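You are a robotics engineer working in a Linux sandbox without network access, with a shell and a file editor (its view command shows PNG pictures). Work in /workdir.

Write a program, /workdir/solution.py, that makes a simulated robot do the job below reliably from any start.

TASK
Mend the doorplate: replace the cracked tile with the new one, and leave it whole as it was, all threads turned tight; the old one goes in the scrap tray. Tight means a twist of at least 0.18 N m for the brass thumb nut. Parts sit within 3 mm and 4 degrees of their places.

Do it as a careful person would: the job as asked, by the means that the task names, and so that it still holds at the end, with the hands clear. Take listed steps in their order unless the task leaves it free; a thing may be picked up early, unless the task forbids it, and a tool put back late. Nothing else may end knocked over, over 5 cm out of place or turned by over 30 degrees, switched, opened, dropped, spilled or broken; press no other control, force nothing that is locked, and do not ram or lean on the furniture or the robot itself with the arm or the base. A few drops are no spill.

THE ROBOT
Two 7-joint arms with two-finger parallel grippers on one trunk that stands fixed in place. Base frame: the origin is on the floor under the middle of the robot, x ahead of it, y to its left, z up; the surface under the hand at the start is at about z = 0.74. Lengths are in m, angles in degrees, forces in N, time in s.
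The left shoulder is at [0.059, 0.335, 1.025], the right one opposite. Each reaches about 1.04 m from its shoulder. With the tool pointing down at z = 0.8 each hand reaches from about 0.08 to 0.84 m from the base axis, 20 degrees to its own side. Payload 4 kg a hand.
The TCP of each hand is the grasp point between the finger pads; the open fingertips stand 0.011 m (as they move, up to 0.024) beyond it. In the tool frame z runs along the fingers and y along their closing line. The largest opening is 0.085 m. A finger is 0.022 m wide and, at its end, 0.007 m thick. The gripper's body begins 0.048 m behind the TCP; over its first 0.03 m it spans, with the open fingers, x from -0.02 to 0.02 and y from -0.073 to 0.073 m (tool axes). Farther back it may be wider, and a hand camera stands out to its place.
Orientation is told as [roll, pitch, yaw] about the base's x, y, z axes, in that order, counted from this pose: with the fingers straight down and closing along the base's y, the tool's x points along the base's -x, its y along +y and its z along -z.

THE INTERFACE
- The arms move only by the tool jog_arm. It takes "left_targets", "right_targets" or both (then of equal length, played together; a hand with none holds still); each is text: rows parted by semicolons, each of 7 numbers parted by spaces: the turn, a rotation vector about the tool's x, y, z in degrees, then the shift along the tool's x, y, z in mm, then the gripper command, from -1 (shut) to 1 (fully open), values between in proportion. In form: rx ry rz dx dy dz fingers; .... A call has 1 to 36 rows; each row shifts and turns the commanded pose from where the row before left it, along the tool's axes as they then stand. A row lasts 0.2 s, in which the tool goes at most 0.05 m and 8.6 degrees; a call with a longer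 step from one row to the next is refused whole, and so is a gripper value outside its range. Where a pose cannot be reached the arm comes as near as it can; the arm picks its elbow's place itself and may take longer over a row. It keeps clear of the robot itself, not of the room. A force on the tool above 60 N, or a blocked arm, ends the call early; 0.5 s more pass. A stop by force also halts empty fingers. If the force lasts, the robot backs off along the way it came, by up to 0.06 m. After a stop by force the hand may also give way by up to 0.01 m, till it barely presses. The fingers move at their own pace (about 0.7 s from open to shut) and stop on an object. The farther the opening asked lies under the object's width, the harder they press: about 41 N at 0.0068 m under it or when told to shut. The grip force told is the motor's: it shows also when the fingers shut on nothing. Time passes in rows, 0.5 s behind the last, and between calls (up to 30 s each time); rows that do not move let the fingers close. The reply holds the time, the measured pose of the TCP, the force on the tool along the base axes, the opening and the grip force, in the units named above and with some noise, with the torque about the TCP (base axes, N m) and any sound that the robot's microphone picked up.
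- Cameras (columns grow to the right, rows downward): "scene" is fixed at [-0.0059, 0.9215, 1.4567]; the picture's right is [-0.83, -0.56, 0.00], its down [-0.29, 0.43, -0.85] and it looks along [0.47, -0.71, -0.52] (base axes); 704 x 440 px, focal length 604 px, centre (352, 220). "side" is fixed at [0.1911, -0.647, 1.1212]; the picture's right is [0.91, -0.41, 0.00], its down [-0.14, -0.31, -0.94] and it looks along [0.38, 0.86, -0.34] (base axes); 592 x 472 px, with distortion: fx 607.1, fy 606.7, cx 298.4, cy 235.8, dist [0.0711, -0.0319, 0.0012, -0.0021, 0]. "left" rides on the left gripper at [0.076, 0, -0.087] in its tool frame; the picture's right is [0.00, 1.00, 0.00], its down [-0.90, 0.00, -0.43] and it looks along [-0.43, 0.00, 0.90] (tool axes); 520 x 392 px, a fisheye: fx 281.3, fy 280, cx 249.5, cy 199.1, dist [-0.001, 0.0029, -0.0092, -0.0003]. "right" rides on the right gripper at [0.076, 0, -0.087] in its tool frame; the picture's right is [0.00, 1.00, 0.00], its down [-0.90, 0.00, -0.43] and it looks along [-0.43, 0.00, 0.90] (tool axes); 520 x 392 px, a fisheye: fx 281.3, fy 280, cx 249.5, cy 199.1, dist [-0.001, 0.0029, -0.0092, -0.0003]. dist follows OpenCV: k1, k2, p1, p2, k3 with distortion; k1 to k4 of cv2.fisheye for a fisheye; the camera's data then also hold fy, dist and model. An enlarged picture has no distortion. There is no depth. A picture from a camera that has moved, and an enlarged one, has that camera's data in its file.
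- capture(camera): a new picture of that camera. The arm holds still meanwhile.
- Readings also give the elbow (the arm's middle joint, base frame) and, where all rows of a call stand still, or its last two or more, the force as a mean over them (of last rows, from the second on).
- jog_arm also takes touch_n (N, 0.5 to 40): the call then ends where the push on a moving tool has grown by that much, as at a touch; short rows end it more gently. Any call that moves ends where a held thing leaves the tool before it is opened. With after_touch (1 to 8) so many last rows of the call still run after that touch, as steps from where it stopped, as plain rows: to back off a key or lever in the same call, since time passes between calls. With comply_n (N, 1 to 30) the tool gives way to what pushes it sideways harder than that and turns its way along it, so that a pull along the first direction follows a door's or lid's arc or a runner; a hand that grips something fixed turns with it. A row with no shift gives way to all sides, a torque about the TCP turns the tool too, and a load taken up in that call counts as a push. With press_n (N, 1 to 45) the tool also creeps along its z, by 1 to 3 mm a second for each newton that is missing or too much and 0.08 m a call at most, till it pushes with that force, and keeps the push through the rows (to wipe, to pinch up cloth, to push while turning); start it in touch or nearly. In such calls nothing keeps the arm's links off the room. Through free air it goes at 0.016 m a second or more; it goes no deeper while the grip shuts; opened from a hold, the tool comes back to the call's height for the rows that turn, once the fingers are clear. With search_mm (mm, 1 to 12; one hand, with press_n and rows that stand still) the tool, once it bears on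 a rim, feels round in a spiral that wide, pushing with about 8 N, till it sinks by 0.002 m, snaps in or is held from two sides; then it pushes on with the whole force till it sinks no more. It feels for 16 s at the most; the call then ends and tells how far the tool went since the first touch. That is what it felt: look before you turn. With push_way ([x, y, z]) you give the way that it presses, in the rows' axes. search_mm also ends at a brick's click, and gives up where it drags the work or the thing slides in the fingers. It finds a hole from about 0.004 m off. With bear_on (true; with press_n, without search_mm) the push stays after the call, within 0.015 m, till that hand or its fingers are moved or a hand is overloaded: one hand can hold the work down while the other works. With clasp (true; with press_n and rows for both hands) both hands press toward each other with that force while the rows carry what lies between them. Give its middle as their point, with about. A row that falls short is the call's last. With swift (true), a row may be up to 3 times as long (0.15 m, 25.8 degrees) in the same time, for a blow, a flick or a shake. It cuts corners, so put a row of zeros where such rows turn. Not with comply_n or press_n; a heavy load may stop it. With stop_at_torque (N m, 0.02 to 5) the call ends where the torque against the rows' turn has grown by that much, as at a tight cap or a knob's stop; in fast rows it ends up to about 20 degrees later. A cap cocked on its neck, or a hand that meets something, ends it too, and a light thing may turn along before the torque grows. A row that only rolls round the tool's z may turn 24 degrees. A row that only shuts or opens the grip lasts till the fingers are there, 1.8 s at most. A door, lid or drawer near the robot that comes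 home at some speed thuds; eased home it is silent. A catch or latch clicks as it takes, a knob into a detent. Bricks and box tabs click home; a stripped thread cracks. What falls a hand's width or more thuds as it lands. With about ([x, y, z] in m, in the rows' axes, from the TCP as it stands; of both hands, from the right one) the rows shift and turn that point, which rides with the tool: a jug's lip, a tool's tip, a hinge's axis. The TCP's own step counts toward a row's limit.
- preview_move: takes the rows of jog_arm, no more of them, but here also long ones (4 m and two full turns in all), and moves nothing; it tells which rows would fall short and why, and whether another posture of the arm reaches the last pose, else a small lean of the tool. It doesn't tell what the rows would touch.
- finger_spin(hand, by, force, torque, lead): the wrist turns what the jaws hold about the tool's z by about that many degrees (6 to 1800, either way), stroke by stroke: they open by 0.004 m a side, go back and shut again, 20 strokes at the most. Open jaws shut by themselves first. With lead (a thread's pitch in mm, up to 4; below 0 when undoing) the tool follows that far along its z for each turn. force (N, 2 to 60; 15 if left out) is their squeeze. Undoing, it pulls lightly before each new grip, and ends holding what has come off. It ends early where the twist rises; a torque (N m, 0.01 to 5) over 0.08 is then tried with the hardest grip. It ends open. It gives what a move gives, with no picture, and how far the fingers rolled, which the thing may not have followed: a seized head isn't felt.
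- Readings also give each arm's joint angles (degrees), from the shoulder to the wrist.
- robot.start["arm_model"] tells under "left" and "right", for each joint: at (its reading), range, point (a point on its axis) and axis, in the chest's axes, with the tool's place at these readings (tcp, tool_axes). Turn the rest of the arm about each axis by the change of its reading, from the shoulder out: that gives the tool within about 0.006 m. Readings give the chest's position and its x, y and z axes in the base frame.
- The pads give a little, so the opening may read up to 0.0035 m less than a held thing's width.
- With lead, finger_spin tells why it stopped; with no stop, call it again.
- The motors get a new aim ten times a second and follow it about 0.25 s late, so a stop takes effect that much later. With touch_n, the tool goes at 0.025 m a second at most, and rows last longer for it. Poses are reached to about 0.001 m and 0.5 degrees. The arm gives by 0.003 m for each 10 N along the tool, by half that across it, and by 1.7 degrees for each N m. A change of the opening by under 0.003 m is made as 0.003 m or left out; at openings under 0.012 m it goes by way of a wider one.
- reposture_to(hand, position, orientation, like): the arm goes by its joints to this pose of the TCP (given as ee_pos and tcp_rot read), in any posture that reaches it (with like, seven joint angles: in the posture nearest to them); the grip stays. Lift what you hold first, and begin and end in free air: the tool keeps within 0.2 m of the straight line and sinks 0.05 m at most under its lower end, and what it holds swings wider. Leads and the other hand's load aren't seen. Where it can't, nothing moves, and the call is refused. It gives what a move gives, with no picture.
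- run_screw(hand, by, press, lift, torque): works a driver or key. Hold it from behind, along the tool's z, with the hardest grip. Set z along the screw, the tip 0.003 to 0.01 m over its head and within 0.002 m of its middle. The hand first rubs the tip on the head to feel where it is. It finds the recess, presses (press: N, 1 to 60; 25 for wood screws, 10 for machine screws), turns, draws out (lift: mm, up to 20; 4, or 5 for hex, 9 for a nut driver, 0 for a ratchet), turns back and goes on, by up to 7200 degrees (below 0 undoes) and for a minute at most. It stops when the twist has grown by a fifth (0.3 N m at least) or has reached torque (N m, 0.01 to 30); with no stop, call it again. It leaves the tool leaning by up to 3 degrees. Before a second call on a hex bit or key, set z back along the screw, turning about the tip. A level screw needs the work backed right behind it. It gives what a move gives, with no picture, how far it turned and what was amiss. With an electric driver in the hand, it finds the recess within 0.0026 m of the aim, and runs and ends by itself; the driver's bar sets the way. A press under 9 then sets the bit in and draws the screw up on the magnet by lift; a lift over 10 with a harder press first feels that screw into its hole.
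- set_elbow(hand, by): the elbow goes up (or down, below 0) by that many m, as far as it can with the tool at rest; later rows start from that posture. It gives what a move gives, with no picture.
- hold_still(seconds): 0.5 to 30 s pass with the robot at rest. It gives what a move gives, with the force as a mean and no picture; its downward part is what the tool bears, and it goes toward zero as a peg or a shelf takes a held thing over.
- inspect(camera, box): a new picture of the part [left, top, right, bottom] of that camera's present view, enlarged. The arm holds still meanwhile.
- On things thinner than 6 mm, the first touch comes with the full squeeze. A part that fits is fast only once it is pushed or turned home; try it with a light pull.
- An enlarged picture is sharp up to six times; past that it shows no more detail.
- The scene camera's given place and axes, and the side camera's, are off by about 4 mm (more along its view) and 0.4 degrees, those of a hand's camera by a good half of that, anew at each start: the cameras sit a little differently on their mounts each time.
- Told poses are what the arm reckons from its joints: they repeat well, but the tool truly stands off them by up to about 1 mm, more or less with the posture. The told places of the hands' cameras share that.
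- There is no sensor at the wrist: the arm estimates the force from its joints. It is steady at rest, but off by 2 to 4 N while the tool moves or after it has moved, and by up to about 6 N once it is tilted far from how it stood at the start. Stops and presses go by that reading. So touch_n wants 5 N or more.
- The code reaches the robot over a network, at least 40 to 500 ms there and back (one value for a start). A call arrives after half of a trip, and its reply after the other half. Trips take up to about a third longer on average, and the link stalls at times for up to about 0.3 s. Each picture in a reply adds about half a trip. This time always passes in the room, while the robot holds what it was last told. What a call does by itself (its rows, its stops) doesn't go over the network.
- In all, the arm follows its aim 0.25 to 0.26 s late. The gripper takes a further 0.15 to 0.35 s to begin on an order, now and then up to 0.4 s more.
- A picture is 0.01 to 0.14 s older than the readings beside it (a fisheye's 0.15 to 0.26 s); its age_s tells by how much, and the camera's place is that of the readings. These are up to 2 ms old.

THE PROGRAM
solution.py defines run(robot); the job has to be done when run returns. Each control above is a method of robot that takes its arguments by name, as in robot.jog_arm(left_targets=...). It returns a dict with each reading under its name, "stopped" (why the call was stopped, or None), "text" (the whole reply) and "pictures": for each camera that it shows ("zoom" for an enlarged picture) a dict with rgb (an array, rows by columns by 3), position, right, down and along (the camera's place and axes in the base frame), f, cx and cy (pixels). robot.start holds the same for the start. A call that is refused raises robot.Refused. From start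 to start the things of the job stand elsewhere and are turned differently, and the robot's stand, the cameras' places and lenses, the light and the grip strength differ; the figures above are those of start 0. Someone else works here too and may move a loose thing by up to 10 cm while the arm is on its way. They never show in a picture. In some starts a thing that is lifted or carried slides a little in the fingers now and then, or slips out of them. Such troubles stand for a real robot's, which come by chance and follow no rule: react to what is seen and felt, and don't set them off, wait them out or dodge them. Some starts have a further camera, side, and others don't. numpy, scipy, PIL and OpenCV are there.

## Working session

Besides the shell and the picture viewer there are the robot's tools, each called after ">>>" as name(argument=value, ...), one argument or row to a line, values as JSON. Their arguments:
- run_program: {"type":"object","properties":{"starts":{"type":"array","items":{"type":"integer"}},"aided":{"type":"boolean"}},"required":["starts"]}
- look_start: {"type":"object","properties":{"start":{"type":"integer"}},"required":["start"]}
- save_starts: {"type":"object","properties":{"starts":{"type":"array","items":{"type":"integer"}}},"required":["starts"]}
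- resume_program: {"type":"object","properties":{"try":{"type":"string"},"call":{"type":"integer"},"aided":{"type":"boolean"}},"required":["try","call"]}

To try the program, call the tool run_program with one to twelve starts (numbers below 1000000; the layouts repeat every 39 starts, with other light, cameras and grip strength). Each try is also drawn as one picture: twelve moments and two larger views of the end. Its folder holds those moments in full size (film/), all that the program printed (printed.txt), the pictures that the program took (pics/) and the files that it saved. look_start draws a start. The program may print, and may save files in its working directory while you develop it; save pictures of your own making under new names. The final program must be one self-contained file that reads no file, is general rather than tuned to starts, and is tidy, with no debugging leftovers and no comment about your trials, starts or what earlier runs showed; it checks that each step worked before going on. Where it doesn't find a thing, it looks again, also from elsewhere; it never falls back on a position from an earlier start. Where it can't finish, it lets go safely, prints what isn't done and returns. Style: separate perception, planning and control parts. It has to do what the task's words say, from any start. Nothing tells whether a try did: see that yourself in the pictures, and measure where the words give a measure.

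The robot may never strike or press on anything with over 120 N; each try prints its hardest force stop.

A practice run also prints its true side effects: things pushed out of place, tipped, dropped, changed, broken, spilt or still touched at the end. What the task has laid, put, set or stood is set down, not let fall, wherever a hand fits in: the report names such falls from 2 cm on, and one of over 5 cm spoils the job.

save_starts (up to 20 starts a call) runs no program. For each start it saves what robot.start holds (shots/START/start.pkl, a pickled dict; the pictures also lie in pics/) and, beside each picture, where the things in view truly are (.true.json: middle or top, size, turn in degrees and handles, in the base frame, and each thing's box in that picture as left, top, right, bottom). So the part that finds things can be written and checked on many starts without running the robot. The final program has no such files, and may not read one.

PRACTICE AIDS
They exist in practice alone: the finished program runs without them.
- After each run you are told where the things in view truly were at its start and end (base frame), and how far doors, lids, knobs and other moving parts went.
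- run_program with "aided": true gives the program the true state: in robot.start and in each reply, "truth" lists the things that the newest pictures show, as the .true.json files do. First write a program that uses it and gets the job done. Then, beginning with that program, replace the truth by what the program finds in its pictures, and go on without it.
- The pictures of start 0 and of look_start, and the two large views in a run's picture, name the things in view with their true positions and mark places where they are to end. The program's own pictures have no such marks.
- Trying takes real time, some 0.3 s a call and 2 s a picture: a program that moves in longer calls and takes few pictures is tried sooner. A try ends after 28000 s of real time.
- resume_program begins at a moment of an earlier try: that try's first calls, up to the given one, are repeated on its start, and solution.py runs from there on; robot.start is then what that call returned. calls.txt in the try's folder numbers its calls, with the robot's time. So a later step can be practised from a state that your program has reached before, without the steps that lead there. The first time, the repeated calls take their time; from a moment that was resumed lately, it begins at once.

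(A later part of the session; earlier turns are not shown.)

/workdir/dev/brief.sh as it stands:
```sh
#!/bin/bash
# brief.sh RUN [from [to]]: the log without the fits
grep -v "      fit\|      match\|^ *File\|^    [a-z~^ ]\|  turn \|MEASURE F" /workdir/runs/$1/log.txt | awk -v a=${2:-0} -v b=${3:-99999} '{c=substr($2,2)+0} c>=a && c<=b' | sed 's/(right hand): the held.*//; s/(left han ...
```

```bash
cd /workdir && dev/brief.sh 024_start22 329 506 | grep -v " rest \|feel right short -0" | cut -c1-150
```

```text
 771.1 c329 FORCED DROP right thumb nut tilted [ 547.8 -134.4 793.5] y-43.1 t[-0.2 0.1]
 825.8 c366 see right thumb nut mid [ 638.8 -114.4 752.7] low 740.2 up[-10. -0.7 0. ] foot y3.7 t[0. 0.] TRUTH brass t err [-0.2 0.6 0.7] tilt 90
 825.8 c366 RECOVERED from: the right thumb nut was dropped for practice
 825.8 c366 GRASP right thumb nut right steps 2 effort 0.0 awk 1.1 twist 73 w15 hand [ 638.8 -114.4 769.6] y-86.3 t[0. 0.]
 834.1 c369 see right thumb nut mid [ 639.6 -112.8 756.2] low 743.7 up[-10. -0.8 0. ] foot y4.4 TRUTH brass t err [0.6 2.2 4.2] tilt 90
 843.7 c374 feel right short 13.6 xy[-0.4 0.6] F[ 1.6 -0.6 0.3] w25.1 touch j[ 12 58 -19 64 18 61 63]
 847.6 c378 see right thumb nut mid [ 639.4 -112.8 756.6] low 744.1 up[-10. -0.7 0. ] foot y4.2 t[-0. -0.] TRUTH brass t err [0.4 2.2 4.6] tilt 90
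 847.6 c378 RECOVERED from: the fingers met something on their way down to the right thumb nut
 847.6 c378 GRASP right thumb nut right steps 2 effort 0.0 awk 1.1 twist 73 w15 hand [ 639.4 -112.8 773.6] y-85.8 t[-0. -0.]
 851.3 c381 see right thumb nut mid [ 639.4 -112.5 756.5] low 744.0 up[-10. -0.8 0. ] foot y4.4 t[0. 0.] TRUTH brass t err [0.4 2.5 4.5] tilt 90
 858.4 c384 feel right short 12.6 xy[ 0.5 -0.1] F[ 1.7 -0.7 0.2] w25.1 touch j[ 12 58 -19 65 18 60 63]
 862.2 c388 see right thumb nut mid [ 639.4 -112.5 756.4] low 743.9 up[-10. -0.7 0. ] foot y4.3 t[0. 0.] TRUTH brass t err [0.4 2.5 4.4] tilt 90
 862.2 c388 RECOVERED from: the fingers met something on their way down to the right thumb nut
 862.2 c388 GRASP right thumb nut right steps 2 effort 0.0 awk 1.4 twist 17 w25 hand [ 639.4 -112.5 773. ] y-175.7 t[0. 0.]
 868.3 c391 see right thumb nut mid [ 640. -114.8 756.2] low 743.7 up[-10. -0.6 0. ] foot y3.5 t[-0. -0.] TRUTH brass t err [1. 0.2 4.2] tilt 90
 874.1 c394 feel right short 18.8 xy[ 0.6 -0. ] F[1.8 0.1 0.3] w35.1 touch j[ 21 56 2 65 -2 59 -16]
 878.2 c398 see right thumb nut mid [ 639.8 -115.1 756. ] low 743.5 up[-10. -0.6 0. ] foot y3.4 t[-0. -0.] TRUTH brass t err [ 0.8 -0.1 4. ] tilt 90
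 878.2 c398 RECOVERED from: the fingers met something on their way down to the right thumb nut
 878.2 c398 GRASP right thumb nut right steps 2 effort 1.0 awk 1.0 twist 73 w15 hand [ 640.2 -121.3 772.9] y-86.6 t[-0. -0.]
 883.4 c401 see right thumb nut mid [ 639.4 -113. 756.2] low 743.7 up[-10. -0.7 0. ] foot y4.1 TRUTH brass t err [0.4 2. 4.2] tilt 90
 891.0 c404 feel right short 9.5 xy[-0.8 0.1] F[ 1.5 -0.3 0. ] w25.1 touch j[ 12 58 -19 65 18 60 63]
 894.7 c408 see right thumb nut mid [ 639.5 -113.1 756. ] low 743.5 up[-10. -0.7 0. ] foot y4.2 t[-0. -0.] TRUTH brass t err [0.5 1.9 4. ] tilt 90
 894.7 c408 RECOVERED from: the fingers met something on their way down to the right thumb nut
 894.7 c408 GRASP right thumb nut right steps 2 effort 1.0 awk 1.2 twist 73 w15 hand [ 639.1 -106.9 773. ] y-85.8 t[-0. -0.]
 898.7 c411 see right thumb nut mid [ 639.7 -112.3 756.9] low 744.4 up[-10. -0.8 0. ] foot y4.4 t[-0. -0.] TRUTH brass t err [0.7 2.7 4.9] tilt 90
 906.7 c414 feel right short 5.7 xy[ 0.1 -0.7] F[ 1.7 -1.9 0.6] w25.1 touch j[ 13 59 -19 64 18 60 63]
 910.6 c418 see right thumb nut mid [ 639.5 -112.7 756.7] low 744.2 up[-10. -0.8 0. ] foot y4.4 t[-0. -0.] TRUTH brass t err [0.5 2.3 4.7] tilt 90
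 910.6 c418 RECOVERED from: the fingers met something on their way down to the right thumb nut
 910.6 c418 GRASP right thumb nut right steps 2 effort 8.0 awk 1.5 twist 16 w25 hand [ 646.1 -112.2 772.3] y-175.6 t[ 0.8 -10. ]
 916.6 c421 see right thumb nut mid [ 639.5 -115.2 756.4] low 743.9 up[-10. -0.6 0. ] foot y3.7 t[ 0. -0.] TRUTH brass t err [ 0.5 -0.2 4.4] tilt 90
 926.9 c426 feel right short 2.3 xy[0.1 0. ] F[-0.9 -0.6 4.4] w35.1 j[ 24 52 4 78 -1 40 -17]
 929.1 c427 shut right thumb nut w24.0 f32 [ 646.7 -115.9 773.6] y-176.3 t[ 0.4 -10.1]
 931.8 c428 parking mid [ 451. -119.1 752.3] low 739.8 up[-9. 4.4 0. ] foot y-26.4 t[0. 0.] hand [ 457. -122.1 767.9] y153.6 t[-4.4 -9. ]
 940.5 c432 feel right short 11.6 xy[-0.1 0.3] F[ 1.9 -0.4 2.4] w24.0 touch j[ 45 40 17 112 -6 24 -54]
 945.8 c437 see right thumb nut mid [ 449.7 -118.4 752.6] low 740.1 up[-8.8 4.8 0. ] foot y-28.7 t[ 0. -0.] TRUTH brass t err [-0.3 -0.4 0.6] tilt 90
 945.8 c437 GRASP right thumb nut right steps 1 effort 0.0 awk 0.0 twist 60 w25 hand [ 431.7 -108.6 764.9] y151.3 t[-26.4 -48.3]
 953.6 c441 see right thumb nut mid [ 448.5 -118.1 753.2] low 740.7 up[-8.9 4.6 0. ] foot y-27.6 t[-0. -0.] TRUTH brass t err [-1.5 -0.1 1.2] tilt 90
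 964.1 c447 feel right short 0.7 xy[-0.1 0.8] F[ 0.9 -3.2 4.3] w35.1 j[ 96 65 41 121 57 21 -156]
 966.3 c448 shut right thumb nut w24.0 f32 [ 430.1 -107.8 766.4] y152.4 t[-25.6 -48.9]
 969.0 c449 parking mid [ 451. -119.1 747.3] low 739.8 up[-0. -0. 10.] foot y-74.4 t[ 0. -0.] hand [ 462. -124.8 767.8] y152.4 t[16.2 31. ]
 980.1 c453 feel right short 8.3 xy[-0.3 0.4] F[ 0.7 0.8 -0.1] w24.0 touch j[ -6 64 -37 78 9 70 -52]
 985.6 c458 see right thumb nut mid [ 448.1 -117.7 747.5] low 740.0 foot y-74.4 TRUTH brass t err [-0.9 0.3 0.5] tilt 0
 985.6 c458 GRASP right thumb nut right steps 0 effort 0.0 awk 0.0 twist 14 w25 hand [ 448.1 -117.7 770. ] y-164.4
 998.7 c464 see right thumb nut mid [ 448.5 -118.5 747.6] low 740.1 foot y-74.4 TRUTH brass t err [-0.5 -0.5 0.6] tilt 0
1007.6 c467 shut right thumb nut w24.0 f32 [ 448. -118.9 769.6] y-164.5 t[0.1 0.1]
1015.6 c471 FORCED DROP right thumb nut [ 508.6 -128.3 793.2] y-28.8 t[-0.2 0.1]
1027.6 c480 see right thumb nut mid [ 464.3 -123.8 747.3] low 739.8 foot y-28.8 TRUTH brass t err [0.3 1.2 0.3] tilt 180
1027.6 c480 RECOVERED from: the right thumb nut was dropped for practice
1027.6 c480 GRASP right thumb nut right steps 0 effort 0.0 awk 0.0 twist 11 w25 hand [ 464.3 -123.8 769.9] y-163.8
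1034.1 c483 see right thumb nut mid [ 465.4 -125. 747.3] low 739.8 foot y-28.8 TRUTH brass t err [1.4 0. 0.3] tilt 180
1042.5 c486 shut right thumb nut w25.7 f32 [ 465.2 -124.3 769.8] y-163.8 t[0.1 0.1]
1049.7 c490 hold [ -0.5 0.4 -31.8] y135.0 t[0.6 0.9]
1059.6 c497 hold [ 0.1 0.1 -32.2] y135.0 t[0.1 0.7]
1066.1 c500 feel right short 0.4 xy[0. 0.9] F[ 1.3 -0.9 -0.2] w25.7 j[ 9 49 -28 84 26 53 48]
1071.1 c504 hold [ 0.4 0.3 -32.1] y135.0 t[-0.4 0.5]
```

```bash
cd /workdir && dev/brief.sh 024_start6 246 760 | grep -v " rest " | cut -c1-170 | awk '!/ hold |feel right short -0/ || n++<6' | head -90
```

```text
 521.9 c246 see tile frame mid [450.7 -27.9 769.1] low 765.1 foot y-118.6 TRUTH tile fr err [-0.3 0.1 0.1] tilt 0
 521.9 c246 == fitting the left thumb nut [450.7 -27.9 739.7] y-118.6
 521.9 c246 GRASP left thumb nut right steps 0 effort 0.0 awk 0.0 twist 13 w25 hand [425.9 115.3 769.8] y-142.1
 525.6 c249 see left thumb nut mid [425. 115.4 747.2] low 739.7 foot y-97.1 TRUTH brass t err [ 0. -0.6 0.2] tilt 0
 531.2 c251 feel right short 0.6 xy[-0.5 -0.3] F[-1.3 -0.1 0. ] w34.8 j[ 46 53 -9 77 9 50 -19]
 532.8 c252 shut left thumb nut w23.9 f30 [424.5 115. 770.4] y-142.0 t[0.2 0.1]
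 570.2 c263 FORCED DROP left thumb nut tilted [464.8 61.3 794.1] y-81.4 t[ 0.4 -0. ]
 604.7 c289 see left thumb nut mid [501.6 100. 785. ] low 772.6 up[ 0.3 -4.7 8.8] foot y-81.4 t[28. 2.] TRUTH brass t err [ 2.6 7. 17. ] tilt 90
 604.7 c289 RECOVERED from: the left thumb nut was dropped for practice
 604.7 c289 GRASP left thumb nut right steps 0 effort 0.0 awk 0.0 twist 10 w25 hand [502.3 89.4 805. ] y-126.4 t[28. 2.]
 671.3 c330 see left thumb nut mid [501.7 92.7 763.9] low 751.4 up[2.7 9.6 0. ] foot y-105.6 t[-0. -0.] TRUTH brass t err [ 2.7 -0.3 -4.1] tilt 90
 671.3 c330 GRASP left thumb nut right steps 2 effort 0.0 awk 0.0 twist 30 w25 hand [501.7 92.7 780.5] y-105.6 t[-0. -0.]
 678.7 c333 see left thumb nut mid [499.7 93.9 771.2] low 758.7 up[2.8 9.6 0. ] foot y-106.0 TRUTH brass t err [0.7 0.9 3.2] tilt 90
 685.2 c335 feel right short 0.5 xy[-0.5 0.5] F[ 0.6 -1.1 -0.2] w35.2 j[ 37 56 -15 67 15 59 21]
 687.1 c336 shut left thumb nut w23.9 f30 [499.1 94.3 788.1] y-106.0 t[-0.1 0. ]
 689.1 c337 parking mid [426.7 115.1 752.2] low 739.7 up[-8.6 5.2 0. ] foot y-31.0 t[-0. -0.] hand [426.7 115.1 768.8] y-31.0 t[-0. -0.]
 693.8 c340 FORCED DROP left thumb nut [465.5 98. 806.2] y-32.4 t[-84. -32.9]
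 744.3 c375 see left thumb nut mid [476.6 91.5 784.9] low 771.4 up[-1. 5.9 8. ] foot y-38.4 t[-36.3 -6. ] TRUTH brass t err [ 0.6 -7.5 16.9] tilt 90
 744.3 c375 RECOVERED from: the left thumb nut was dropped for practice
 744.3 c375 GRASP left thumb nut left steps 0 effort 0.0 awk 0.0 twist 9 w25 hand [474.4 104.8 803. ] y141.6 t[-36.3 -6. ]
 800.4 c406 see left thumb nut mid [483.2 89.4 790.8] low 777.2 up[0.1 6.1 8. ] foot y-40.4 t[-37.3 0.4] TRUTH brass t err [ 7.2 -9.6 22.8] tilt 90
 800.4 c406 GRASP left thumb nut left steps 0 effort 0.0 awk 0.1 twist 33 w25 hand [483.4 103.1 808.7] y-175.4 t[-37.3 0.4]
 843.2 c434 see left thumb nut mid [483.9 89.8 788.6] low 775.2 up[-0.1 5.9 8.1] foot y-40.1 t[-36.4 -0.8] TRUTH brass t err [ 7.9 -9.2 20.6] tilt 90
 850.6 c436 feel left short -0.1 xy[0.3 0.1] F[-0.1 -1.3 0.5] w34.8 j[-22 51 -42 111 -12 22 0]
 869.6 c449 see left thumb nut mid [478. 89.8 770.9] low 756.5 up[-1. 7.5 6.5] foot y-82.5 t[40.1 5.3] TRUTH brass t err [ 1. -0.2 3.9] tilt 48
 869.6 c449 RECOVERED from: the fingers did not get hold of the left thumb nut
 869.6 c449 GRASP left thumb nut right steps 2 effort 0.0 awk 0.0 twist 53 w25 hand [479.4 79.1 783.5] y-82.5 t[40.1 5.3]
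 886.7 c455 see left thumb nut mid [477.9 88.4 770.9] low 756.6 up[-1.1 7.5 6.5] foot y-82.0 t[40.1 5.7] TRUTH brass t err [ 0.9 -1.6 3.9] tilt 48
 895.5 c460 feel right short 0.5 xy[0.1 0.4] F[-0.9 1.4 0.9] w35.2 j[ 3 58 -36 96 -24 22 98]
 897.1 c461 shut left thumb nut w23.9 f30 [479.4 78.1 784.2] y-82.2 t[40. 5.3]
 899.4 c462 parking mid [426.7 115.1 752.2] low 739.7 up[-8. 6. 0.] foot y-37.2 hand [426.7 115.1 768.8] y-37.2 t[-0. 0.]
 909.2 c466 feel right short 9.9 xy[-0.3 0.3] F[-0.9 -1.3 -0.9] w23.9 touch j[46 53 -8 77 9 51 86]
 914.4 c471 see left thumb nut mid [427.9 114.7 752.9] low 740.4 up[-8. 6.1 0. ] foot y-37.3 t[ 0. -0.] TRUTH brass t err [0.9 0.7 0.9] tilt 90
 914.4 c471 GRASP left thumb nut right steps 1 effort 0.0 awk 0.2 twist 90 w25 hand [411.6 127.2 765.2] y142.7 t[-33.4 -43.7]
 922.8 c475 see left thumb nut mid [426.3 114.7 753.5] low 741.0 up[-7.9 6.1 0. ] foot y-37.5 TRUTH brass t err [-0.7 0.7 1.5] tilt 90
 930.4 c479 feel right short 0.2 xy[0.5 0.3] F[-1.5 1. -1.2] w35.2 j[ 99 83 59 63 -8 70 -104]
 932.5 c480 shut left thumb nut w23.9 f30 [410.5 127.3 765.9] y142.6 t[-33.5 -43.6]
 935.1 c481 parking mid [426.7 115.1 747.2] low 739.7 up[-0. -0. 10.] foot y6.7 t[ 0. -0.] hand [436.5 107.6 767.7] y142.6 t[21.3 27.8]
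 944.4 c484 feel right short 6.8 xy[ 0.6 -0.1] F[-2.5 -0.4 1.8] w23.9 touch j[ 40 63 18 68 -50 76 -44]
 949.3 c489 see left thumb nut mid [425.6 116.6 747.5] low 740.0 foot y6.7 TRUTH brass t err [-0.4 0.6 0.5] tilt 0
 949.3 c489 GRASP left thumb nut right steps 0 effort 0.0 awk 0.0 twist 1 w25 hand [425.6 116.6 770. ] y-128.3
 965.7 c495 see left thumb nut mid [426.3 115.4 747.3] low 739.8 foot y6.7 TRUTH brass t err [ 0.3 -0.6 0.3] tilt 0
 974.5 c499 feel right short -0.4 xy[0.1 0.3] F[-0.6 -0.1 -1.2] w35.2 j[ 42 54 -17 76 18 52 -12]
 987.9 c509 see left thumb nut mid [433.7 209. 747.4] low 739.9 foot y6.7 TRUTH brass t err [0.7 1. 0.4] tilt 0
 987.9 c509 RECOVERED from: the fingers did not get hold of the left thumb nut
 987.9 c509 GRASP left thumb nut right steps 0 effort 0.0 awk 0.0 twist 4 w25 hand [433.7 209. 770. ] y-128.3
 993.6 c512 see left thumb nut mid [433.1 207.9 747.3] low 739.8 foot y6.7 TRUTH brass t err [ 0.1 -0.1 0.3] tilt 0
 998.9 c514 feel right short -1.0 xy[ 0. -0.1] F[-1.6 -1.1 0.1] w35.2 j[ 48 64 -18 53 18 65 -12]
1000.8 c515 shut left thumb nut w23.9 f30 [433.3 208.1 769.5] y-128.5 t[-0.3 -0. ]
1010.1 c520 SOUND heard thud
1030.2 c526 FORCED DROP left thumb nut tilted [443.5 172.8 793.2] y8.5 t[-0.4 0. ]
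1085.4 c565 see left thumb nut mid [420.4 265.6 752.6] low 740.1 up[-8.1 -5.8 0. ] foot y35.7 TRUTH brass t err [ 0.4 -0.4 0.6] tilt 90
1085.4 c565 RECOVERED from: the left thumb nut was dropped for practice
1085.4 c565 GRASP left thumb nut right steps 2 effort 0.0 awk 1.2 twist 23 w25 hand [420.4 265.6 769.2] y-144.3
1092.5 c568 BLOCKED the right hand cannot reach its goal ('j[ 55 66 -11 36 10 79 -34]', '[421.8 258.6 829.7] y-151.9 t[ 0. -0.1]', 'aim', '[420.4 265.6 824.2] y-144.3 t[-
1101.9 c571 RECOVERED from: the right hand cannot reach its goal
1101.9 c571 GRASP left thumb nut right steps 2 effort 0.0 awk 1.2 twist 67 w15 hand [420.4 265.6 769.6] y-54.3
1109.2 c574 BLOCKED the right hand cannot reach its goal ('j[ 51 67 -30 38 28 80 55]', '[417.7 254.9 826.4] y-56.8 t[-0.2 -0.1]', 'aim', '[420.5 265.6 824.6] y-54.3 t[0. 
1120.6 c577 RECOVERED from: the right hand cannot reach its goal
1120.6 c577 GRASP left thumb nut right steps 2 effort 1.0 awk 1.1 twist 67 w15 hand [424.1 260.6 769.6] y-54.3
1126.0 c580 see left thumb nut mid [420.1 267.4 755.9] low 743.4 up[-8.1 -5.8 0. ] foot y35.8 t[0. 0.] TRUTH brass t err [0.1 1.4 3.9] tilt 90
1134.6 c584 feel right short 0.1 xy[-0.4 -0.3] F[ 0.5 -1. -1.8] w25.3 j[ 51 72 -29 37 28 76 57]
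1136.0 c585 shut left thumb nut w14.8 f31 [423.3 262.2 773.4] y-54.6 t[0.2 0.1]
1140.7 c588 BLOCKED the right hand cannot reach its goal ('j[ 51 70 -29 35 28 80 58]', '[423.2 262.1 810. ] y-54.6 t[0.2 0.1]', 'aim', '[423.8 262.3 822.6] y-54.2 t[0. 0.
1151.8 c593 SOUND heard thud
1170.5 c599 FORCED DROP left thumb nut tilted [391.9 84.2 822.5] y-9.8 t[ 27.1 -85.8]
1190.1 c614 see left thumb nut mid [471.3 193.1 792. ] low 778.1 up[6.7 0.3 7.4] foot y8.1 t[-1.8 41.8] TRUTH brass t err [87.3 41.1 45. ] tilt 180
1190.1 c614 RECOVERED from: the left thumb nut was dropped for practice
1190.1 c614 GRASP left thumb nut left steps 0 effort 0.0 awk 0.8 twist 64 w25 hand [486.4 193.7 808.8] y98.1 t[-1.8 41.8]
1225.2 c628 see left thumb nut mid [384.4 151.7 747.3] low 739.8 foot y8.1 TRUTH brass t err [ 0.4 -0.3 0.3] tilt 180
1225.2 c628 GRASP left thumb nut right steps 0 effort 0.0 awk 0.0 twist 3 w25 hand [384.4 151.7 769.9] y-126.9
1247.1 c636 see left thumb nut mid [384.6 151.6 749.5] low 739.7 up[-1.4 -1.4 9.8] foot y8.1 t[ 7.8 -8.2] TRUTH brass t err [ 0.6 -0.4 2.5] tilt 180
1247.1 c636 GRASP left thumb nut right steps 0 effort 0.0 awk 0.0 twist 3 w25 hand [381.4 148.6 771.7] y-126.9 t[ 7.8 -8.2]
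1251.2 c639 see left thumb nut mid [383.9 151.4 749.4] low 739.7 up[-1.1 -1.4 9.8] foot y8.2 t[ 8.3 -6.5] TRUTH brass t err [-0.1 -0.6 2.4] tilt 180
1257.5 c641 feel right short -0.4 xy[-1. 0.5] F[-1.1 0. -0.1] w35.2 j[ 47 49 -16 90 24 33 -22]
1259.6 c642 shut left thumb nut w25.3 f38 [380.4 148.7 771.7] y-126.7 t[ 8.4 -6.6]
1265.1 c646 hold [ -2.3 0.5 -30.7] y135.0 t[-2.5 -2.8]
1271.0 c650 feel right short 13.1 xy[-0.5 0.9] F[-1.1 -0.7 -0.3] w23.9 touch j[ 30 49 -22 80 22 52 3]
1274.0 c651 WIGGLE z816.4
1277.0 c653 feel right short 12.9 xy[-1. 0.6] F[-0.2 1.2 -0.2] w23.9 touch j[ 30 49 -22 80 22 52 4]
1280.9 c657 hold [ -2.3 0.5 -30.7] y135.0 t[-2.5 -2.8]
1286.9 c661 feel right short 13.2 xy[-0.3 -0.2] F[-0.5 -1. -0.3] w23.9 touch j[ 30 48 -21 80 22 52 3]
1290.0 c662 WIGGLE z816.6
1293.0 c664 feel right short 13.1 xy[0.1 0.1] F[-1.6 -0.3 0. ] w23.9 touch j[ 31 48 -21 80 22 52 3]
1302.9 c672 feel right short 13.6 xy[-0.2 -0.4] F[-1.1 -1.1 -0.7] w23.9 touch j[ 30 48 -21 81 22 51 4]
1305.9 c673 WIGGLE z816.8
1308.8 c675 feel right short 13.7 xy[-1. -0.8] F[-1.6 -0.9 -0.2] w23.9 touch j[ 31 48 -21 81 22 51 4]
1318.7 c683 feel right short 13.2 xy[0.6 0.4] F[-0.5 0.1 -0.8] w23.9 touch j[ 30 52 -22 74 19 60 7]
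1321.7 c684 WIGGLE z817.1
1324.7 c686 feel right short 13.4 xy[0.4 0.7] F[-1.5 -0.4 0.9] w23.9 touch j[ 30 52 -22 73 19 60 7]
```

```bash
cd /workdir && dev/brief.sh 024_start9 219 420 | grep -v " rest " | cut -c1-165 | head -60; echo; dev/brief.sh 024_start20 373 420 | grep -v " rest " | cut -c1-165 | head -24
```

```text
 471.2 c219 FORCED DROP new tile tilted [ 486.4 -174.9 794.3] y-64.2 t[-0.2 0. ]
 474.8 c223 see new tile mid [ 473.5 -177.8 748.5] low 739.5 up[ 0.8 0.3 -10. ] foot y46.8 t[ 1.8 -4.4] TRUTH new til err [ 0.5 -3.8 2.5] tilt 180
 474.8 c223 RECOVERED from: the new tile was dropped for practice
 474.8 c223 GRASP new tile right steps 2 effort 0.0 awk 0.1 twist 68 w44 hand [ 463.6 -170.3 765.2] y134.5 t[-36.9 -43.5]
 485.8 c229 see new tile mid [ 472.4 -175. 746. ] low 739.5 up[ -0. -0. -10.] foot y46.3 TRUTH new til err [-0.6 -1. 0. ] tilt 180
 496.2 c235 feel right short 2.5 xy[-2.9 2.1] F[-0.1 0.8 -0.6] w53.9 touch j[ 86 65 42 115 35 27 -138]
 498.0 c236 shut new tile w44.0 f39 [ 460.7 -164.5 765.9] y136.3 t[-38.2 -40.2]
 500.5 c237 parking mid [ 383.3 -222.1 764.5] low 739.5 up[-2.8 9.6 -0. ] foot y-73.8 t[-0. -0.] hand [ 388.1 -238.6 776.3] y106.2 t[33.6 9.8]
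 510.5 c241 feel right short 9.6 xy[-0.4 0.4] F[-0.2 -0.6 0.2] w44.0 touch j[-32 47 -28 118 -19 35 -48]
 613.0 c318 see new tile mid [385.9 -68.7 749.4] low 739.5 up[ 0.9 -0.5 9.9] foot y-83.1 t[3. 5.1] TRUTH number err [-5.1 -3.7 -8.6] tilt 0
 613.0 c318 GRASP new tile right steps 0 effort 0.0 awk 47.8 twist 58 w50 hand [387.7 -69.8 769.9] y-83.1 t[3. 5.1]
 629.3 c330 see new tile mid [393.6 -65.8 752.3] low 742.8 up[-0.3 -0.9 10. ] foot y-81.1 t[ 5.2 -1.9] TRUTH number err [ 2.6 -0.8 -5.7] tilt 0
 629.3 c330 GRASP new tile right steps 0 effort 0.0 awk 44.4 twist 60 w50 hand [392.9 -67.7 772.7] y-81.1 t[ 5.2 -1.9]
 751.7 c416 see new tile mid [386.3 -68.7 749.5] low 739.5 up[ 0.9 -0.6 9.9] foot y-83.1 t[3.2 5.1] TRUTH number err [-4.7 -3.7 -8.5] tilt 0
 751.7 c416 GRASP new tile right steps 0 effort 0.0 awk 47.8 twist 58 w50 hand [388.2 -69.9 770. ] y-83.1 t[3.2 5.1]

 704.5 c373 FORCED DROP right thumb nut [ 556.6 -225.5 793.4] y-61.9 t[-0.2 -0.2]
 733.5 c399 see right thumb nut mid [ 505.9 -215. 749.9] low 739.5 up[-1.4 -2. 9.7] foot y-61.9 t[11.8 -8.2] TRUTH brass t err [-16.1 -1. -18.1] tilt 90
 733.5 c399 RECOVERED from: the right thumb nut was dropped for practice
 733.5 c399 GRASP right thumb nut right steps 0 effort 1.0 awk 42.7 twist 61 w25 hand [ 502.7 -219.6 771.8] y133.1 t[11.8 -8.2]
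 737.8 c402 see right thumb nut mid [ 520.9 -208.1 760.5] low 747.5 up[-9.7 2.2 -0.8] foot y-12.8 t[-1. -4.3] TRUTH brass t err [-1.1 5.9 -7.5] tilt 90
 737.8 c402 GRASP right thumb nut right steps 2 effort 0.0 awk 41.2 twist 62 w15 hand [ 519.6 -207.8 777.4] y-102.8 t[-1. -4.3]
 743.7 c405 see right thumb nut mid [ 522.2 -219.1 760.8] low 748.3 up[-9.7 2.3 0. ] foot y-13.4 t[ 0. -0.] TRUTH brass t err [ 0.2 -5.1 -7.2] tilt 90
 743.7 c405 GRASP right thumb nut right steps 2 effort 0.0 awk 41.4 twist 27 w25 hand [ 522.2 -219.1 777.4] y166.6 t[ 0. -0.]
 748.9 c408 see right thumb nut mid [ 519.9 -213.8 766.2] low 753.2 up[-5.3 0.3 8.5] foot y-71.7 t[ -1.8 -31.8] TRUTH brass t err [-2.1 0.2 -1.8] tilt 90
 748.9 c408 GRASP right thumb nut left steps 0 effort 0.0 awk 0.0 twist 21 w25 hand [ 508. -213.1 785.4] y108.3 t[ -1.8 -31.8]
 759.8 c414 see right thumb nut mid [ 520.7 -215.2 772.1] low 759.6 up[-9.9 1.4 0. ] foot y-8.1 t[ 0. -0.] TRUTH brass t err [-1.3 -1.2 4.1] tilt 90
 759.8 c414 GRASP right thumb nut right steps 2 effort 1.0 awk 0.0 twist 23 w25 hand [ 517. -214.7 788.7] y171.9 t[ 0. -0.]
```

```bash
cd /workdir && dev/brief.sh 024_start38 279 400 | grep -v " rest \|RECOV" | cut -c1-175 | head -30; echo; dev/brief.sh 024_start7 220 288 | grep -v " rest \|RECOV" | cut -c1-175 | head -24
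```

```text
 578.5 c279 FORCED DROP tile frame [493.9 -62.2 793.7] y-50.4 t[-0.1 0.2]
 582.1 c283 see tile frame mid [484.8 -68.6 760.5] low 756.5 foot y-52.2 TRUTH tile fr err [0.8 0.4 0.5] tilt 1
 582.1 c283 GRASP tile frame right steps 1 effort 2.0 awk 0.0 twist 6 w11 hand [465.5 -83.6 782.5] y-142.2
 587.1 c286 see tile frame mid [484.3 -69.4 759.6] low 755.6 foot y-52.2 TRUTH tile fr err [ 0.3 -0.4 -0.4] tilt 1
 593.9 c289 feel right short 6.0 xy[-0.1 0.5] F[ 0.4 -1.5 2. ] w20.7 touch j[ 26 42 -8 100 9 39 -1]
 597.5 c293 see tile frame mid [484.6 -69.5 760.1] low 756.1 foot y-52.3 TRUTH tile fr err [ 0.6 -0.5 0.1] tilt 1
 597.5 c293 GRASP tile frame right steps 1 effort 2.0 awk 0.0 twist 6 w11 hand [465.2 -84.4 782.1] y-142.3
 600.3 c296 see tile frame mid [484.7 -69.3 760.1] low 756.1 foot y-52.3 TRUTH tile fr err [ 0.7 -0.3 0.1] tilt 1
 607.2 c299 feel right short 5.7 xy[0.2 0.3] F[ 0.8 -0.9 1.2] w20.7 touch j[ 26 42 -8 100 9 40 -1]
 610.7 c303 see tile frame mid [484.8 -69. 760. ] low 756.0 foot y-52.2 TRUTH tile fr err [ 0.8 -0. 0. ] tilt 1
 610.7 c303 GRASP tile frame right steps 1 effort 2.0 awk 0.0 twist 6 w11 hand [465.5 -84. 782. ] y-142.2
 613.5 c306 see tile frame mid [484.6 -68.7 759.6] low 755.6 foot y-51.9 TRUTH tile fr err [ 0.6 0.3 -0.4] tilt 1
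 620.3 c309 feel right short 6.1 xy[-0.2 -0.3] F[-0.6 -0.1 1.5] w21.1 touch j[ 26 42 -8 100 9 39 -1]
 623.6 c313 see tile frame mid [484.7 -68.3 760.1] low 756.1 foot y-51.9 TRUTH tile fr err [-0.3 0.7 0.1] tilt 1
 623.6 c313 GRASP tile frame right steps 0 effort 0.0 awk 45.3 twist 84 w58 hand [484.7 -68.3 777. ] y128.1
 628.6 c316 see tile frame mid [484.2 -68.1 759.9] low 755.9 foot y-52.0 TRUTH tile fr err [-0.8 0.9 -0.1] tilt 1
 635.4 c319 feel right short 5.0 xy[0.6 0.7] F[ 0.7 -1.2 2.7] w68.0 touch j[ 40 44 14 96 -15 42 -71]
 638.9 c323 see tile frame mid [484.3 -68.3 759.8] low 755.8 foot y-52.0 TRUTH tile fr err [-0.7 0.7 -0.2] tilt 1
 638.9 c323 GRASP tile frame right steps 1 effort 2.0 awk 44.3 twist 6 w11 hand [503.6 -53.2 781.8] y-142.0
 643.7 c326 see tile frame mid [485. -68.9 760.1] low 756.1 foot y-52.0 TRUTH tile fr err [0. 0.1 0.1] tilt 1
 650.4 c329 feel right short 7.4 xy[-0.4 0.1] F[ 0.1 -1.3 2.6] w21.1 touch j[27 46 -8 89 8 46 0]
 653.9 c333 see tile frame mid [485.4 -69.1 760.3] low 756.3 foot y-52.1 TRUTH tile fr err [ 0.4 -0.1 0.3] tilt 1
 653.9 c333 GRASP tile frame right steps 1 effort 1.0 awk 45.1 twist 78 w58 hand [ 518.3 -111.3 777.2] y127.9
 659.0 c336 see tile frame mid [484.2 -68.3 760.1] low 756.1 foot y-52.0 TRUTH tile fr err [-0.8 0.7 0.1] tilt 1
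 666.4 c339 feel right short 5.0 xy[0.1 0.2] F[ 0.9 -1.2 1.9] w68.0 touch j[ 34 45 14 94 -14 43 -66]
 670.0 c343 see tile frame mid [484.1 -68.4 760.3] low 756.3 foot y-52.1 TRUTH tile fr err [-0.9 0.6 0.3] tilt 1
 670.0 c343 GRASP tile frame right steps 1 effort 1.0 awk 45.1 twist 90 w58 hand [451.2 -26.2 777.2] y-52.1
 677.3 c346 see tile frame mid [485.7 -68.2 760.1] low 756.1 foot y-52.0 TRUTH tile fr err [0.7 0.8 0.1] tilt 1
 684.0 c349 feel right short 5.0 xy[ 0.4 -0.4] F[ 0.1 -1.6 2.8] w68.0 touch j[ 19 48 -30 94 31 46 65]
 687.6 c353 see tile frame mid [485.7 -68.1 760.1] low 756.1 foot y-52.0 TRUTH tile fr err [0.7 0.9 0.1] tilt 1

 468.7 c220 FORCED DROP tile frame [528.1 -61.5 793.8] y-95.7 t[0. 0.4]
 471.9 c224 see tile frame mid [520.9 -61.3 758.2] low 739.6 up[-5.1 0.5 8.6] foot y-96.0 t[ -3.1 -30.8] TRUTH tile fr err [ 1.9 -1.3 0.2] tilt 30
 471.9 c224 GRASP tile frame right steps 1 effort 2.0 awk 0.0 twist 36 w11 hand [530.5 -62.4 789.6] y174.0 t[ -3.1 -30.8]
 476.6 c227 see tile frame mid [520.3 -61.2 758.2] low 739.6 up[-5.1 0.5 8.6] foot y-95.9 t[ -3. -30.7] TRUTH tile fr err [ 1.3 -1.2 0.2] tilt 30
 483.6 c231 feel right short 2.9 xy[-1.7 0.3] F[ 0.3 0.2 -0.3] w20.6 touch j[ 64 45 33 113 4 6 -55]
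 486.9 c235 see tile frame mid [520.1 -61.3 758.1] low 739.6 up[-5.1 0.5 8.6] foot y-95.4 t[ -2.8 -30.6] TRUTH tile fr err [ 1.1 -1.3 0.1] tilt 29
 486.9 c235 GRASP tile frame right steps 1 effort 2.0 awk 0.0 twist 36 w11 hand [529.9 -62.3 789.6] y174.6 t[ -2.8 -30.6]
 489.2 c238 see tile frame mid [520. -61.2 758.2] low 739.6 up[-5.1 0.5 8.6] foot y-95.4 t[ -2.7 -30.5] TRUTH tile fr err [ 1. -1.2 0.2] tilt 29
 494.9 c241 feel right short -0.3 xy[ 0.3 -0.2] F[ 0. 0.1 -0.8] w20.6 j[ 64 46 32 113 4 5 -54]
 499.4 c246 see tile frame mid [518.1 -60.9 757.4] low 739.6 up[-4.6 0.4 8.9] foot y-95.6 t[ -2.2 -27.5] TRUTH tile fr err [ 1.1 -0.9 0.4] tilt 27
 499.4 c246 GRASP tile frame right steps 1 effort 18.0 awk 0.0 twist 45 w58 hand [510.9 -52.9 775.4] y-103.2 t[ 7.9 -29.9]
 514.8 c254 see tile frame mid [518.5 -60.8 757.3] low 739.6 up[-4.6 0.4 8.9] foot y-95.5 t[ -2.3 -27.5] TRUTH tile fr err [ 1.5 -0.8 0.3] tilt 27
 520.4 c257 feel right short -0.0 xy[0.4 0.4] F[-1. -0.4 -0.5] w74.5 j[ 60 45 31 120 40 -13 -6]
 522.3 c258 stopped: stopped in row 1 (right hand): the force on the tool passed its limit at 60 N (the readings are from after the stop); the commanded pose is now the m
 523.4 c259 BLOCKED the right hand was stopped: stopped in row 1 (right hand): the force on the tool passed its limit at 60 N (the readings are from after the stop); the 
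 531.4 c262 GRASP tile frame right steps 0 effort 0.0 awk 41.4 twist 53 w58 hand [510.6 -60.2 772.4] y-95.5 t[ -2.3 -27.5]
 539.3 c268 see tile frame mid [513.1 -56. 755.8] low 740.2 up[-3.8 0.4 9.3] foot y-96.7 t[ -2.1 -22.2] TRUTH tile fr err [ 1.1 -1. 0.8] tilt 21
 546.2 c272 feel right short 0.5 xy[-0.8 0.7] F[-0.3 -0.6 -1.8] w68.3 j[ 38 43 -5 108 57 23 -9]
 548.1 c273 shut tile frame w58.1 f36 [506.6 -55.3 772.8] y-96.7 t[ -2.2 -22.1]
 553.9 c278 hold [ 0.3 0.6 -22.2] y-0.1 t[-0. -0.1]
 560.0 c281 feel right short 6.4 xy[ 0. -0.] F[ 0.4 -0.5 0.4] w58.1 touch j[ 10 56 -34 75 33 58 35]
 566.1 c288 see tile frame mid [574. -66.1 769. ] low 765.0 foot y-95.3 TRUTH tile fr err [ 1. -1.1 0. ] tilt 0
 566.1 c288 == fitting the left thumb nut [573.7 -66.2 739.6] y-95.5
 566.1 c288 GRASP left thumb nut right steps 0 effort 0.0 awk 0.0 twist 18 w25 hand [490.2 28.2 769.8] y-121.6
```

```bash
cd /workdir && ls runs/024_start38/pics | head -5; ls runs/024_start38/pics | wc -l; cat dev/pix.py; cat mont.py | head -30
```

```text
000_left.json
000_left.png
000_right.json
000_right.png
000_scene.json
176
import sys,glob,re,os
def pics(run):
    calls=[int(l.split()[0]) for l in open(f'/workdir/runs/{run}/calls.txt') if l.split()[0].isdigit() and ('inspect' in l or 'capture' in l)]
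    files=sorted((f for f in glob.glob(f'/workdir/runs/{run}/pics/*.png') if not os.path.basename(f).startswith('000_')),key=lambda f:int(os.path.basename(f).split('_')[0]))
    return dict(zip(calls,files))
if __name__=='__main__':
    p=pics(sys.argv[1]); print(' '.join(p[int(c)] for c in sys.argv[2:]))
import sys,cv2,numpy as np
def mont(files,out,cols=3,size=520):
    ims=[]
    for f in files:
        im=cv2.imread(f) if isinstance(f,str) else f
        s=size/max(im.shape[:2]); im=cv2.resize(im,None,fx=s,fy=s,interpolation=cv2.INTER_AREA if s<1 else cv2.INTER_CUBIC)
        c=np.zeros((size,size,3),np.uint8); c[:im.shape[0],:im.shape[1]]=im[:size,:size]
        if isinstance(f,str): cv2.putText(c,'/'.join(f.split('/')[-3::2]),(3,14),0,0.45,(0,0,255),1)
        ims.append(c)
    while len(ims)%cols: ims.append(np.zeros((size,size,3),np.uint8))
    cv2.imwrite(out,np.vstack([np.hstack(ims[i:i+cols]) for i in range(0,len(ims),cols)]))
if __name__=='__main__':
    mont(sys.argv[4:],sys.argv[1],int(sys.argv[2]),int(sys.argv[3]))
```

```bash
cd /workdir && python3 mont.py /tmp/m.png 3 420 $(python3 dev/pix.py 024_start38 283 286) $(python3 dev/pix.py 024_start7 227) $(python3 dev/pix.py 024_start22 480 483 369) 
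```

```text
(no output)
```

View /tmp/m.png

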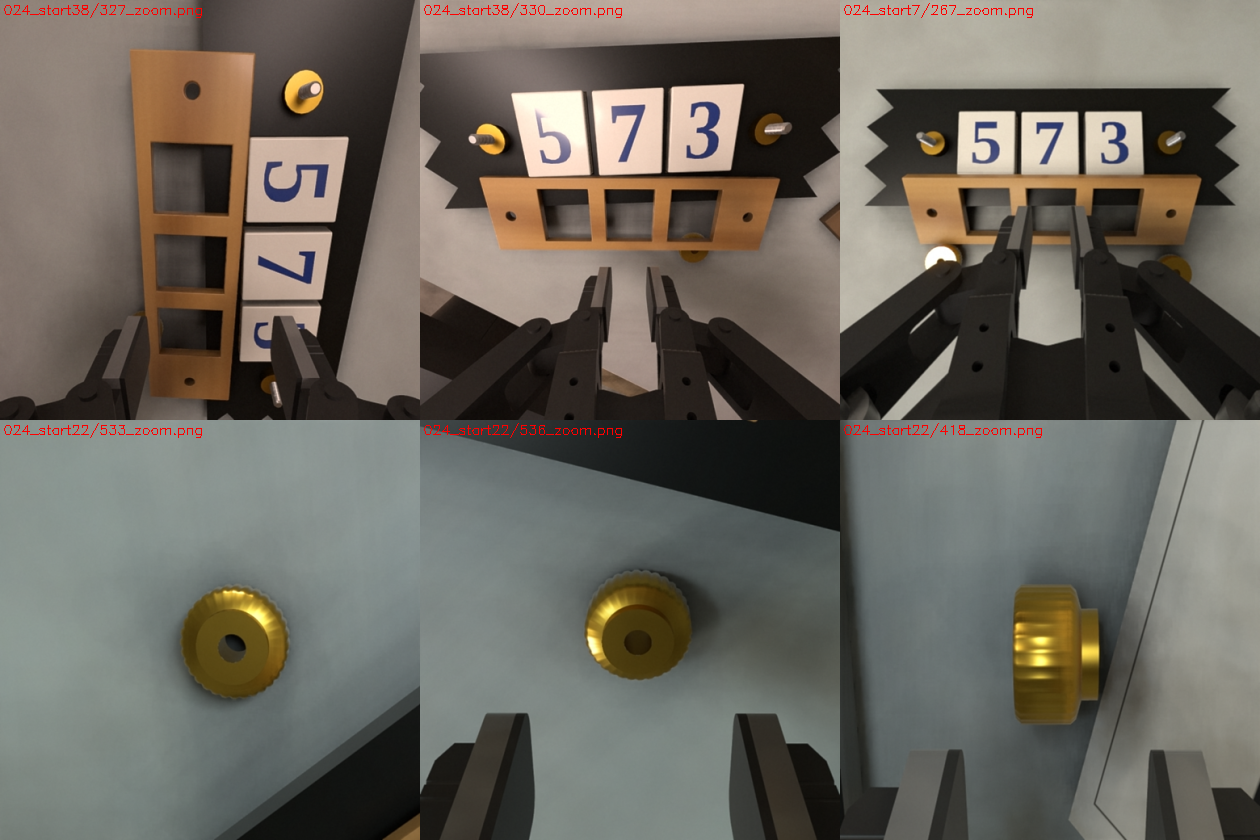

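```bash
cd /workdir && dev/brief.sh 024_start24 139 200 | grep -v " rest \|RECOV" | cut -c1-175 | head -14; echo; dev/brief.sh 024_start24 414 600 | grep -v " rest \|RECOV" | cut -c1-175 | head -40
```

```text
 380.5 c139 FORCED DROP right thumb nut [ 636.9 -214.3 794.2] y-132.3 t[-0.2 -0.1]
 384.3 c143 see right thumb nut mid [ 654.5 -206.1 753.5] low 740.2 up[3.2 4.7 8.2] foot y-132.3 t[-28.6 19.7] TRUTH brass t err [-1.5 -3.1 6.5] tilt 0
 384.3 c143 GRASP right thumb nut right steps 1 effort 9.0 awk 0.0 twist 35 w25 hand [ 662.7 -194.8 769.9] y-131.5 t[-13.8 6.2]
 389.1 c146 see right thumb nut mid [ 660.1 -198.6 754.7] low 747.2 foot y-132.3 TRUTH brass t err [4.1 4.4 7.7] tilt 0
 389.1 c146 GRASP right thumb nut right steps 0 effort 0.0 awk 0.0 twist 35 w25 hand [ 660.1 -198.6 777.2] y-132.3
 393.5 c149 see right thumb nut mid [ 658.6 -201.2 754.5] low 747.0 foot y-132.3 TRUTH brass t err [2.6 1.8 7.5] tilt 0
 399.3 c151 feel right short 0.6 xy[0.3 0.3] F[-1.2 0.6 -0.5] w35.3 j[ -6 63 -41 66 40 65 11]
 404.6 c156 see right thumb nut mid [ 658.6 -201.5 754.4] low 746.9 foot y-132.3 TRUTH brass t err [2.6 1.5 7.4] tilt 0
 404.6 c156 GRASP right thumb nut right steps 1 effort 1.0 awk 0.0 twist 35 w25 hand [ 654.4 -206.1 777. ] y-132.3
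 408.3 c159 see right thumb nut mid [ 658.5 -201.5 754.3] low 746.8 foot y-132.3 TRUTH brass t err [2.5 1.5 7.3] tilt 0
 413.9 c161 feel right short -0.0 xy[0.3 0.1] F[-1.4 0.6 1.2] w35.3 j[ -6 63 -41 67 41 64 11]
 419.4 c166 see right thumb nut mid [ 658.7 -201.9 754.3] low 746.8 foot y-132.3 TRUTH brass t err [1.7 2.1 7.3] tilt 0
 419.4 c166 GRASP right thumb nut right steps 1 effort 2.0 awk 0.0 twist 5 w25 hand [ 652.7 -203.8 776.8] y-162.3
 423.3 c169 see right thumb nut mid [ 659.2 -203. 754.2] low 746.7 foot y-132.3 TRUTH brass t err [2.2 1. 7.2] tilt 0

 877.2 c414 FORCED DROP left thumb nut [577.5 -38.5 794.8] y-169.3 t[0.2 0.3]
 888.6 c423 see left thumb nut mid [566.2 -56.9 759.1] low 749.9 up[ 1.1 -0.9 9.9] foot y-169.3 t[5.1 6.3] TRUTH brass t err [-1.8 3.1 -3.9] tilt 0
 888.6 c423 GRASP left thumb nut right steps 0 effort 0.0 awk 0.1 twist 63 w25 hand [568.7 -58.9 781.5] y145.7 t[5.1 6.3]
 894.0 c426 see left thumb nut mid [563.7 -57.1 759. ] low 749.8 up[ 1.1 -0.9 9.9] foot y-169.3 t[5.2 6.3] TRUTH brass t err [-4.3 2.9 -4. ] tilt 0
 900.4 c429 feel right short 15.8 xy[ 1.3 -1.8] F[-1.6 0. 1. ] w35.3 touch j[ 29 52 10 73 -18 60 -47]
 904.4 c433 see left thumb nut mid [563.4 -57.1 758.8] low 749.6 up[ 1.1 -0.9 9.9] foot y-169.3 t[5.1 6.3] TRUTH brass t err [-4.6 2.9 -4.2] tilt 0
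 904.4 c433 GRASP left thumb nut right steps 1 effort 1.0 awk 0.1 twist 63 w25 hand [560.8 -55.6 782. ] y145.7 t[5.1 6.3]
 907.6 c436 see left thumb nut mid [563.4 -57.1 758.6] low 749.4 up[ 1.1 -0.9 9.9] foot y-169.3 t[5.2 6.2] TRUTH brass t err [-4.6 2.9 -4.4] tilt 0
 914.0 c439 feel right short 13.6 xy[ 1.6 -0.8] F[-2.4 0.3 2.6] w35.3 touch j[ 30 52 10 73 -18 60 -48]
 918.1 c443 see left thumb nut mid [563.3 -57.3 758.4] low 749.2 up[ 1.1 -0.9 9.9] foot y-169.3 t[5.2 6.2] TRUTH brass t err [-4.7 2.7 -4.6] tilt 0
 918.1 c443 GRASP left thumb nut right steps 1 effort 2.0 awk 0.0 twist 33 w25 hand [559.5 -59. 781.5] y175.7 t[5.2 6.2]
 922.0 c446 see left thumb nut mid [567.2 -60.2 764. ] low 756.5 foot y-169.3 TRUTH brass t err [-0.8 -0.2 1. ] tilt 0
 922.0 c446 GRASP left thumb nut right steps 0 effort 0.0 awk 0.0 twist 18 w25 hand [567.2 -60.2 786.5] y-169.3
 929.0 c451 see left thumb nut mid [567.2 -60.2 763.9] low 756.4 foot y-169.3 TRUTH brass t err [-0.8 -0.2 0.9] tilt 0
 936.5 c454 feel right short 4.9 xy[0.5 0.6] F[-0.4 0.4 1.1] w35.3 touch j[ 29 50 3 77 -3 52 -15]
 940.4 c458 see left thumb nut mid [567.1 -60. 763.9] low 756.4 foot y-169.3 TRUTH brass t err [-0.9 -0. 0.9] tilt 0
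 940.4 c458 GRASP left thumb nut right steps 0 effort 0.0 awk 0.0 twist 27 w25 hand [567.1 -60. 786.5] y-124.3
 945.5 c461 see left thumb nut mid [567.6 -60.2 764. ] low 756.5 foot y-169.3 TRUTH brass t err [-0.4 -0.2 1. ] tilt 0
 953.0 c464 feel right short 9.2 xy[-0.5 0. ] F[-1.7 0.2 0.4] w35.3 touch j[24 51 -8 76 8 54 22]
 956.9 c468 see left thumb nut mid [567.4 -60.1 763.9] low 756.4 foot y-169.3 TRUTH brass t err [-0.6 -0.1 0.9] tilt 0
 956.9 c468 GRASP left thumb nut right steps 0 effort 0.0 awk 0.1 twist 63 w25 hand [567.4 -60.1 786.5] y145.7
 963.1 c471 see left thumb nut mid [566.7 -59.9 764. ] low 756.5 foot y-169.3 TRUTH brass t err [-1.3 0.1 1. ] tilt 0
 969.9 c474 feel right short 9.3 xy[1.3 0.3] F[-1. 0.1 1.4] w35.3 touch j[ 35 50 13 77 -13 54 -53]
 973.9 c478 see left thumb nut mid [566.9 -59.8 763.9] low 756.4 foot y-169.3 TRUTH brass t err [-1.1 0.2 0.9] tilt 0
 973.9 c478 GRASP left thumb nut right steps 0 effort 0.0 awk 0.1 twist 72 w25 hand [566.9 -59.8 786.4] y-79.3
 983.0 c483 see left thumb nut mid [567.9 -60.2 763.8] low 756.3 foot y-169.3 TRUTH brass t err [-0.1 -0.2 0.8] tilt 0
 990.2 c486 feel right short 9.2 xy[ 0.6 -0.2] F[-0.9 0. 0.5] w35.3 touch j[ 18 52 -20 76 19 55 59]
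 994.2 c490 see left thumb nut mid [567.6 -60.3 763.7] low 756.2 foot y-169.3 TRUTH brass t err [ 0.6 -0.3 0.7] tilt 0
 994.2 c490 GRASP left thumb nut right steps 1 effort 1.0 awk 0.0 twist 17 w25 hand [573.8 -59.2 786.3] y-169.3
1000.8 c493 see left thumb nut mid [566.9 -60.4 763.8] low 756.3 foot y-169.3 TRUTH brass t err [-0.1 -0.4 0.8] tilt 0
1007.8 c496 feel right short 6.8 xy[-0.6 0.3] F[-1.5 -0.1 1. ] w35.3 touch j[ 28 51 2 76 -2 54 -16]
1011.8 c500 see left thumb nut mid [567. -60.2 763.9] low 756.4 foot y-169.3 TRUTH brass t err [-0. -0.2 0.9] tilt 0
1011.8 c500 GRASP left thumb nut right steps 1 effort 1.0 awk 0.0 twist 18 w25 hand [560.8 -61.4 786.5] y-169.3
1015.1 c503 see left thumb nut mid [567. -60.2 763.9] low 756.4 foot y-169.3 TRUTH brass t err [ 0. -0.2 0.9] tilt 0
1022.0 c505 feel right short -0.2 xy[-0.1 0.1] F[-0.6 0.5 -0.3] w35.3 j[ 29 50 1 78 -2 52 -16]
1024.1 c506 shut left thumb nut w26.0 f34 [560.8 -61.3 786.2] y-169.2 t[-0.1 0.3]
1026.4 c507 parking mid [529.4 -93.9 747.7] low 740.2 foot y-169.2 hand [523.3 -95.1 770.3] y-169.2 t[-0. 0.]
1034.0 c510 feel right short 6.1 xy[0.2 0.1] F[-0.9 -0.3 2.3] w26.0 touch j[ 27 47 1 90 -1 43 -15]
1039.6 c515 see left thumb nut mid [529.8 -94. 747.9] low 740.4 foot y-169.2 TRUTH brass t err [-0.2 0. 0.9] tilt 0
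1039.6 c515 GRASP left thumb nut right steps 0 effort 0.0 awk 0.0 twist 16 w25 hand [529.8 -94. 770.5] y-169.2
```

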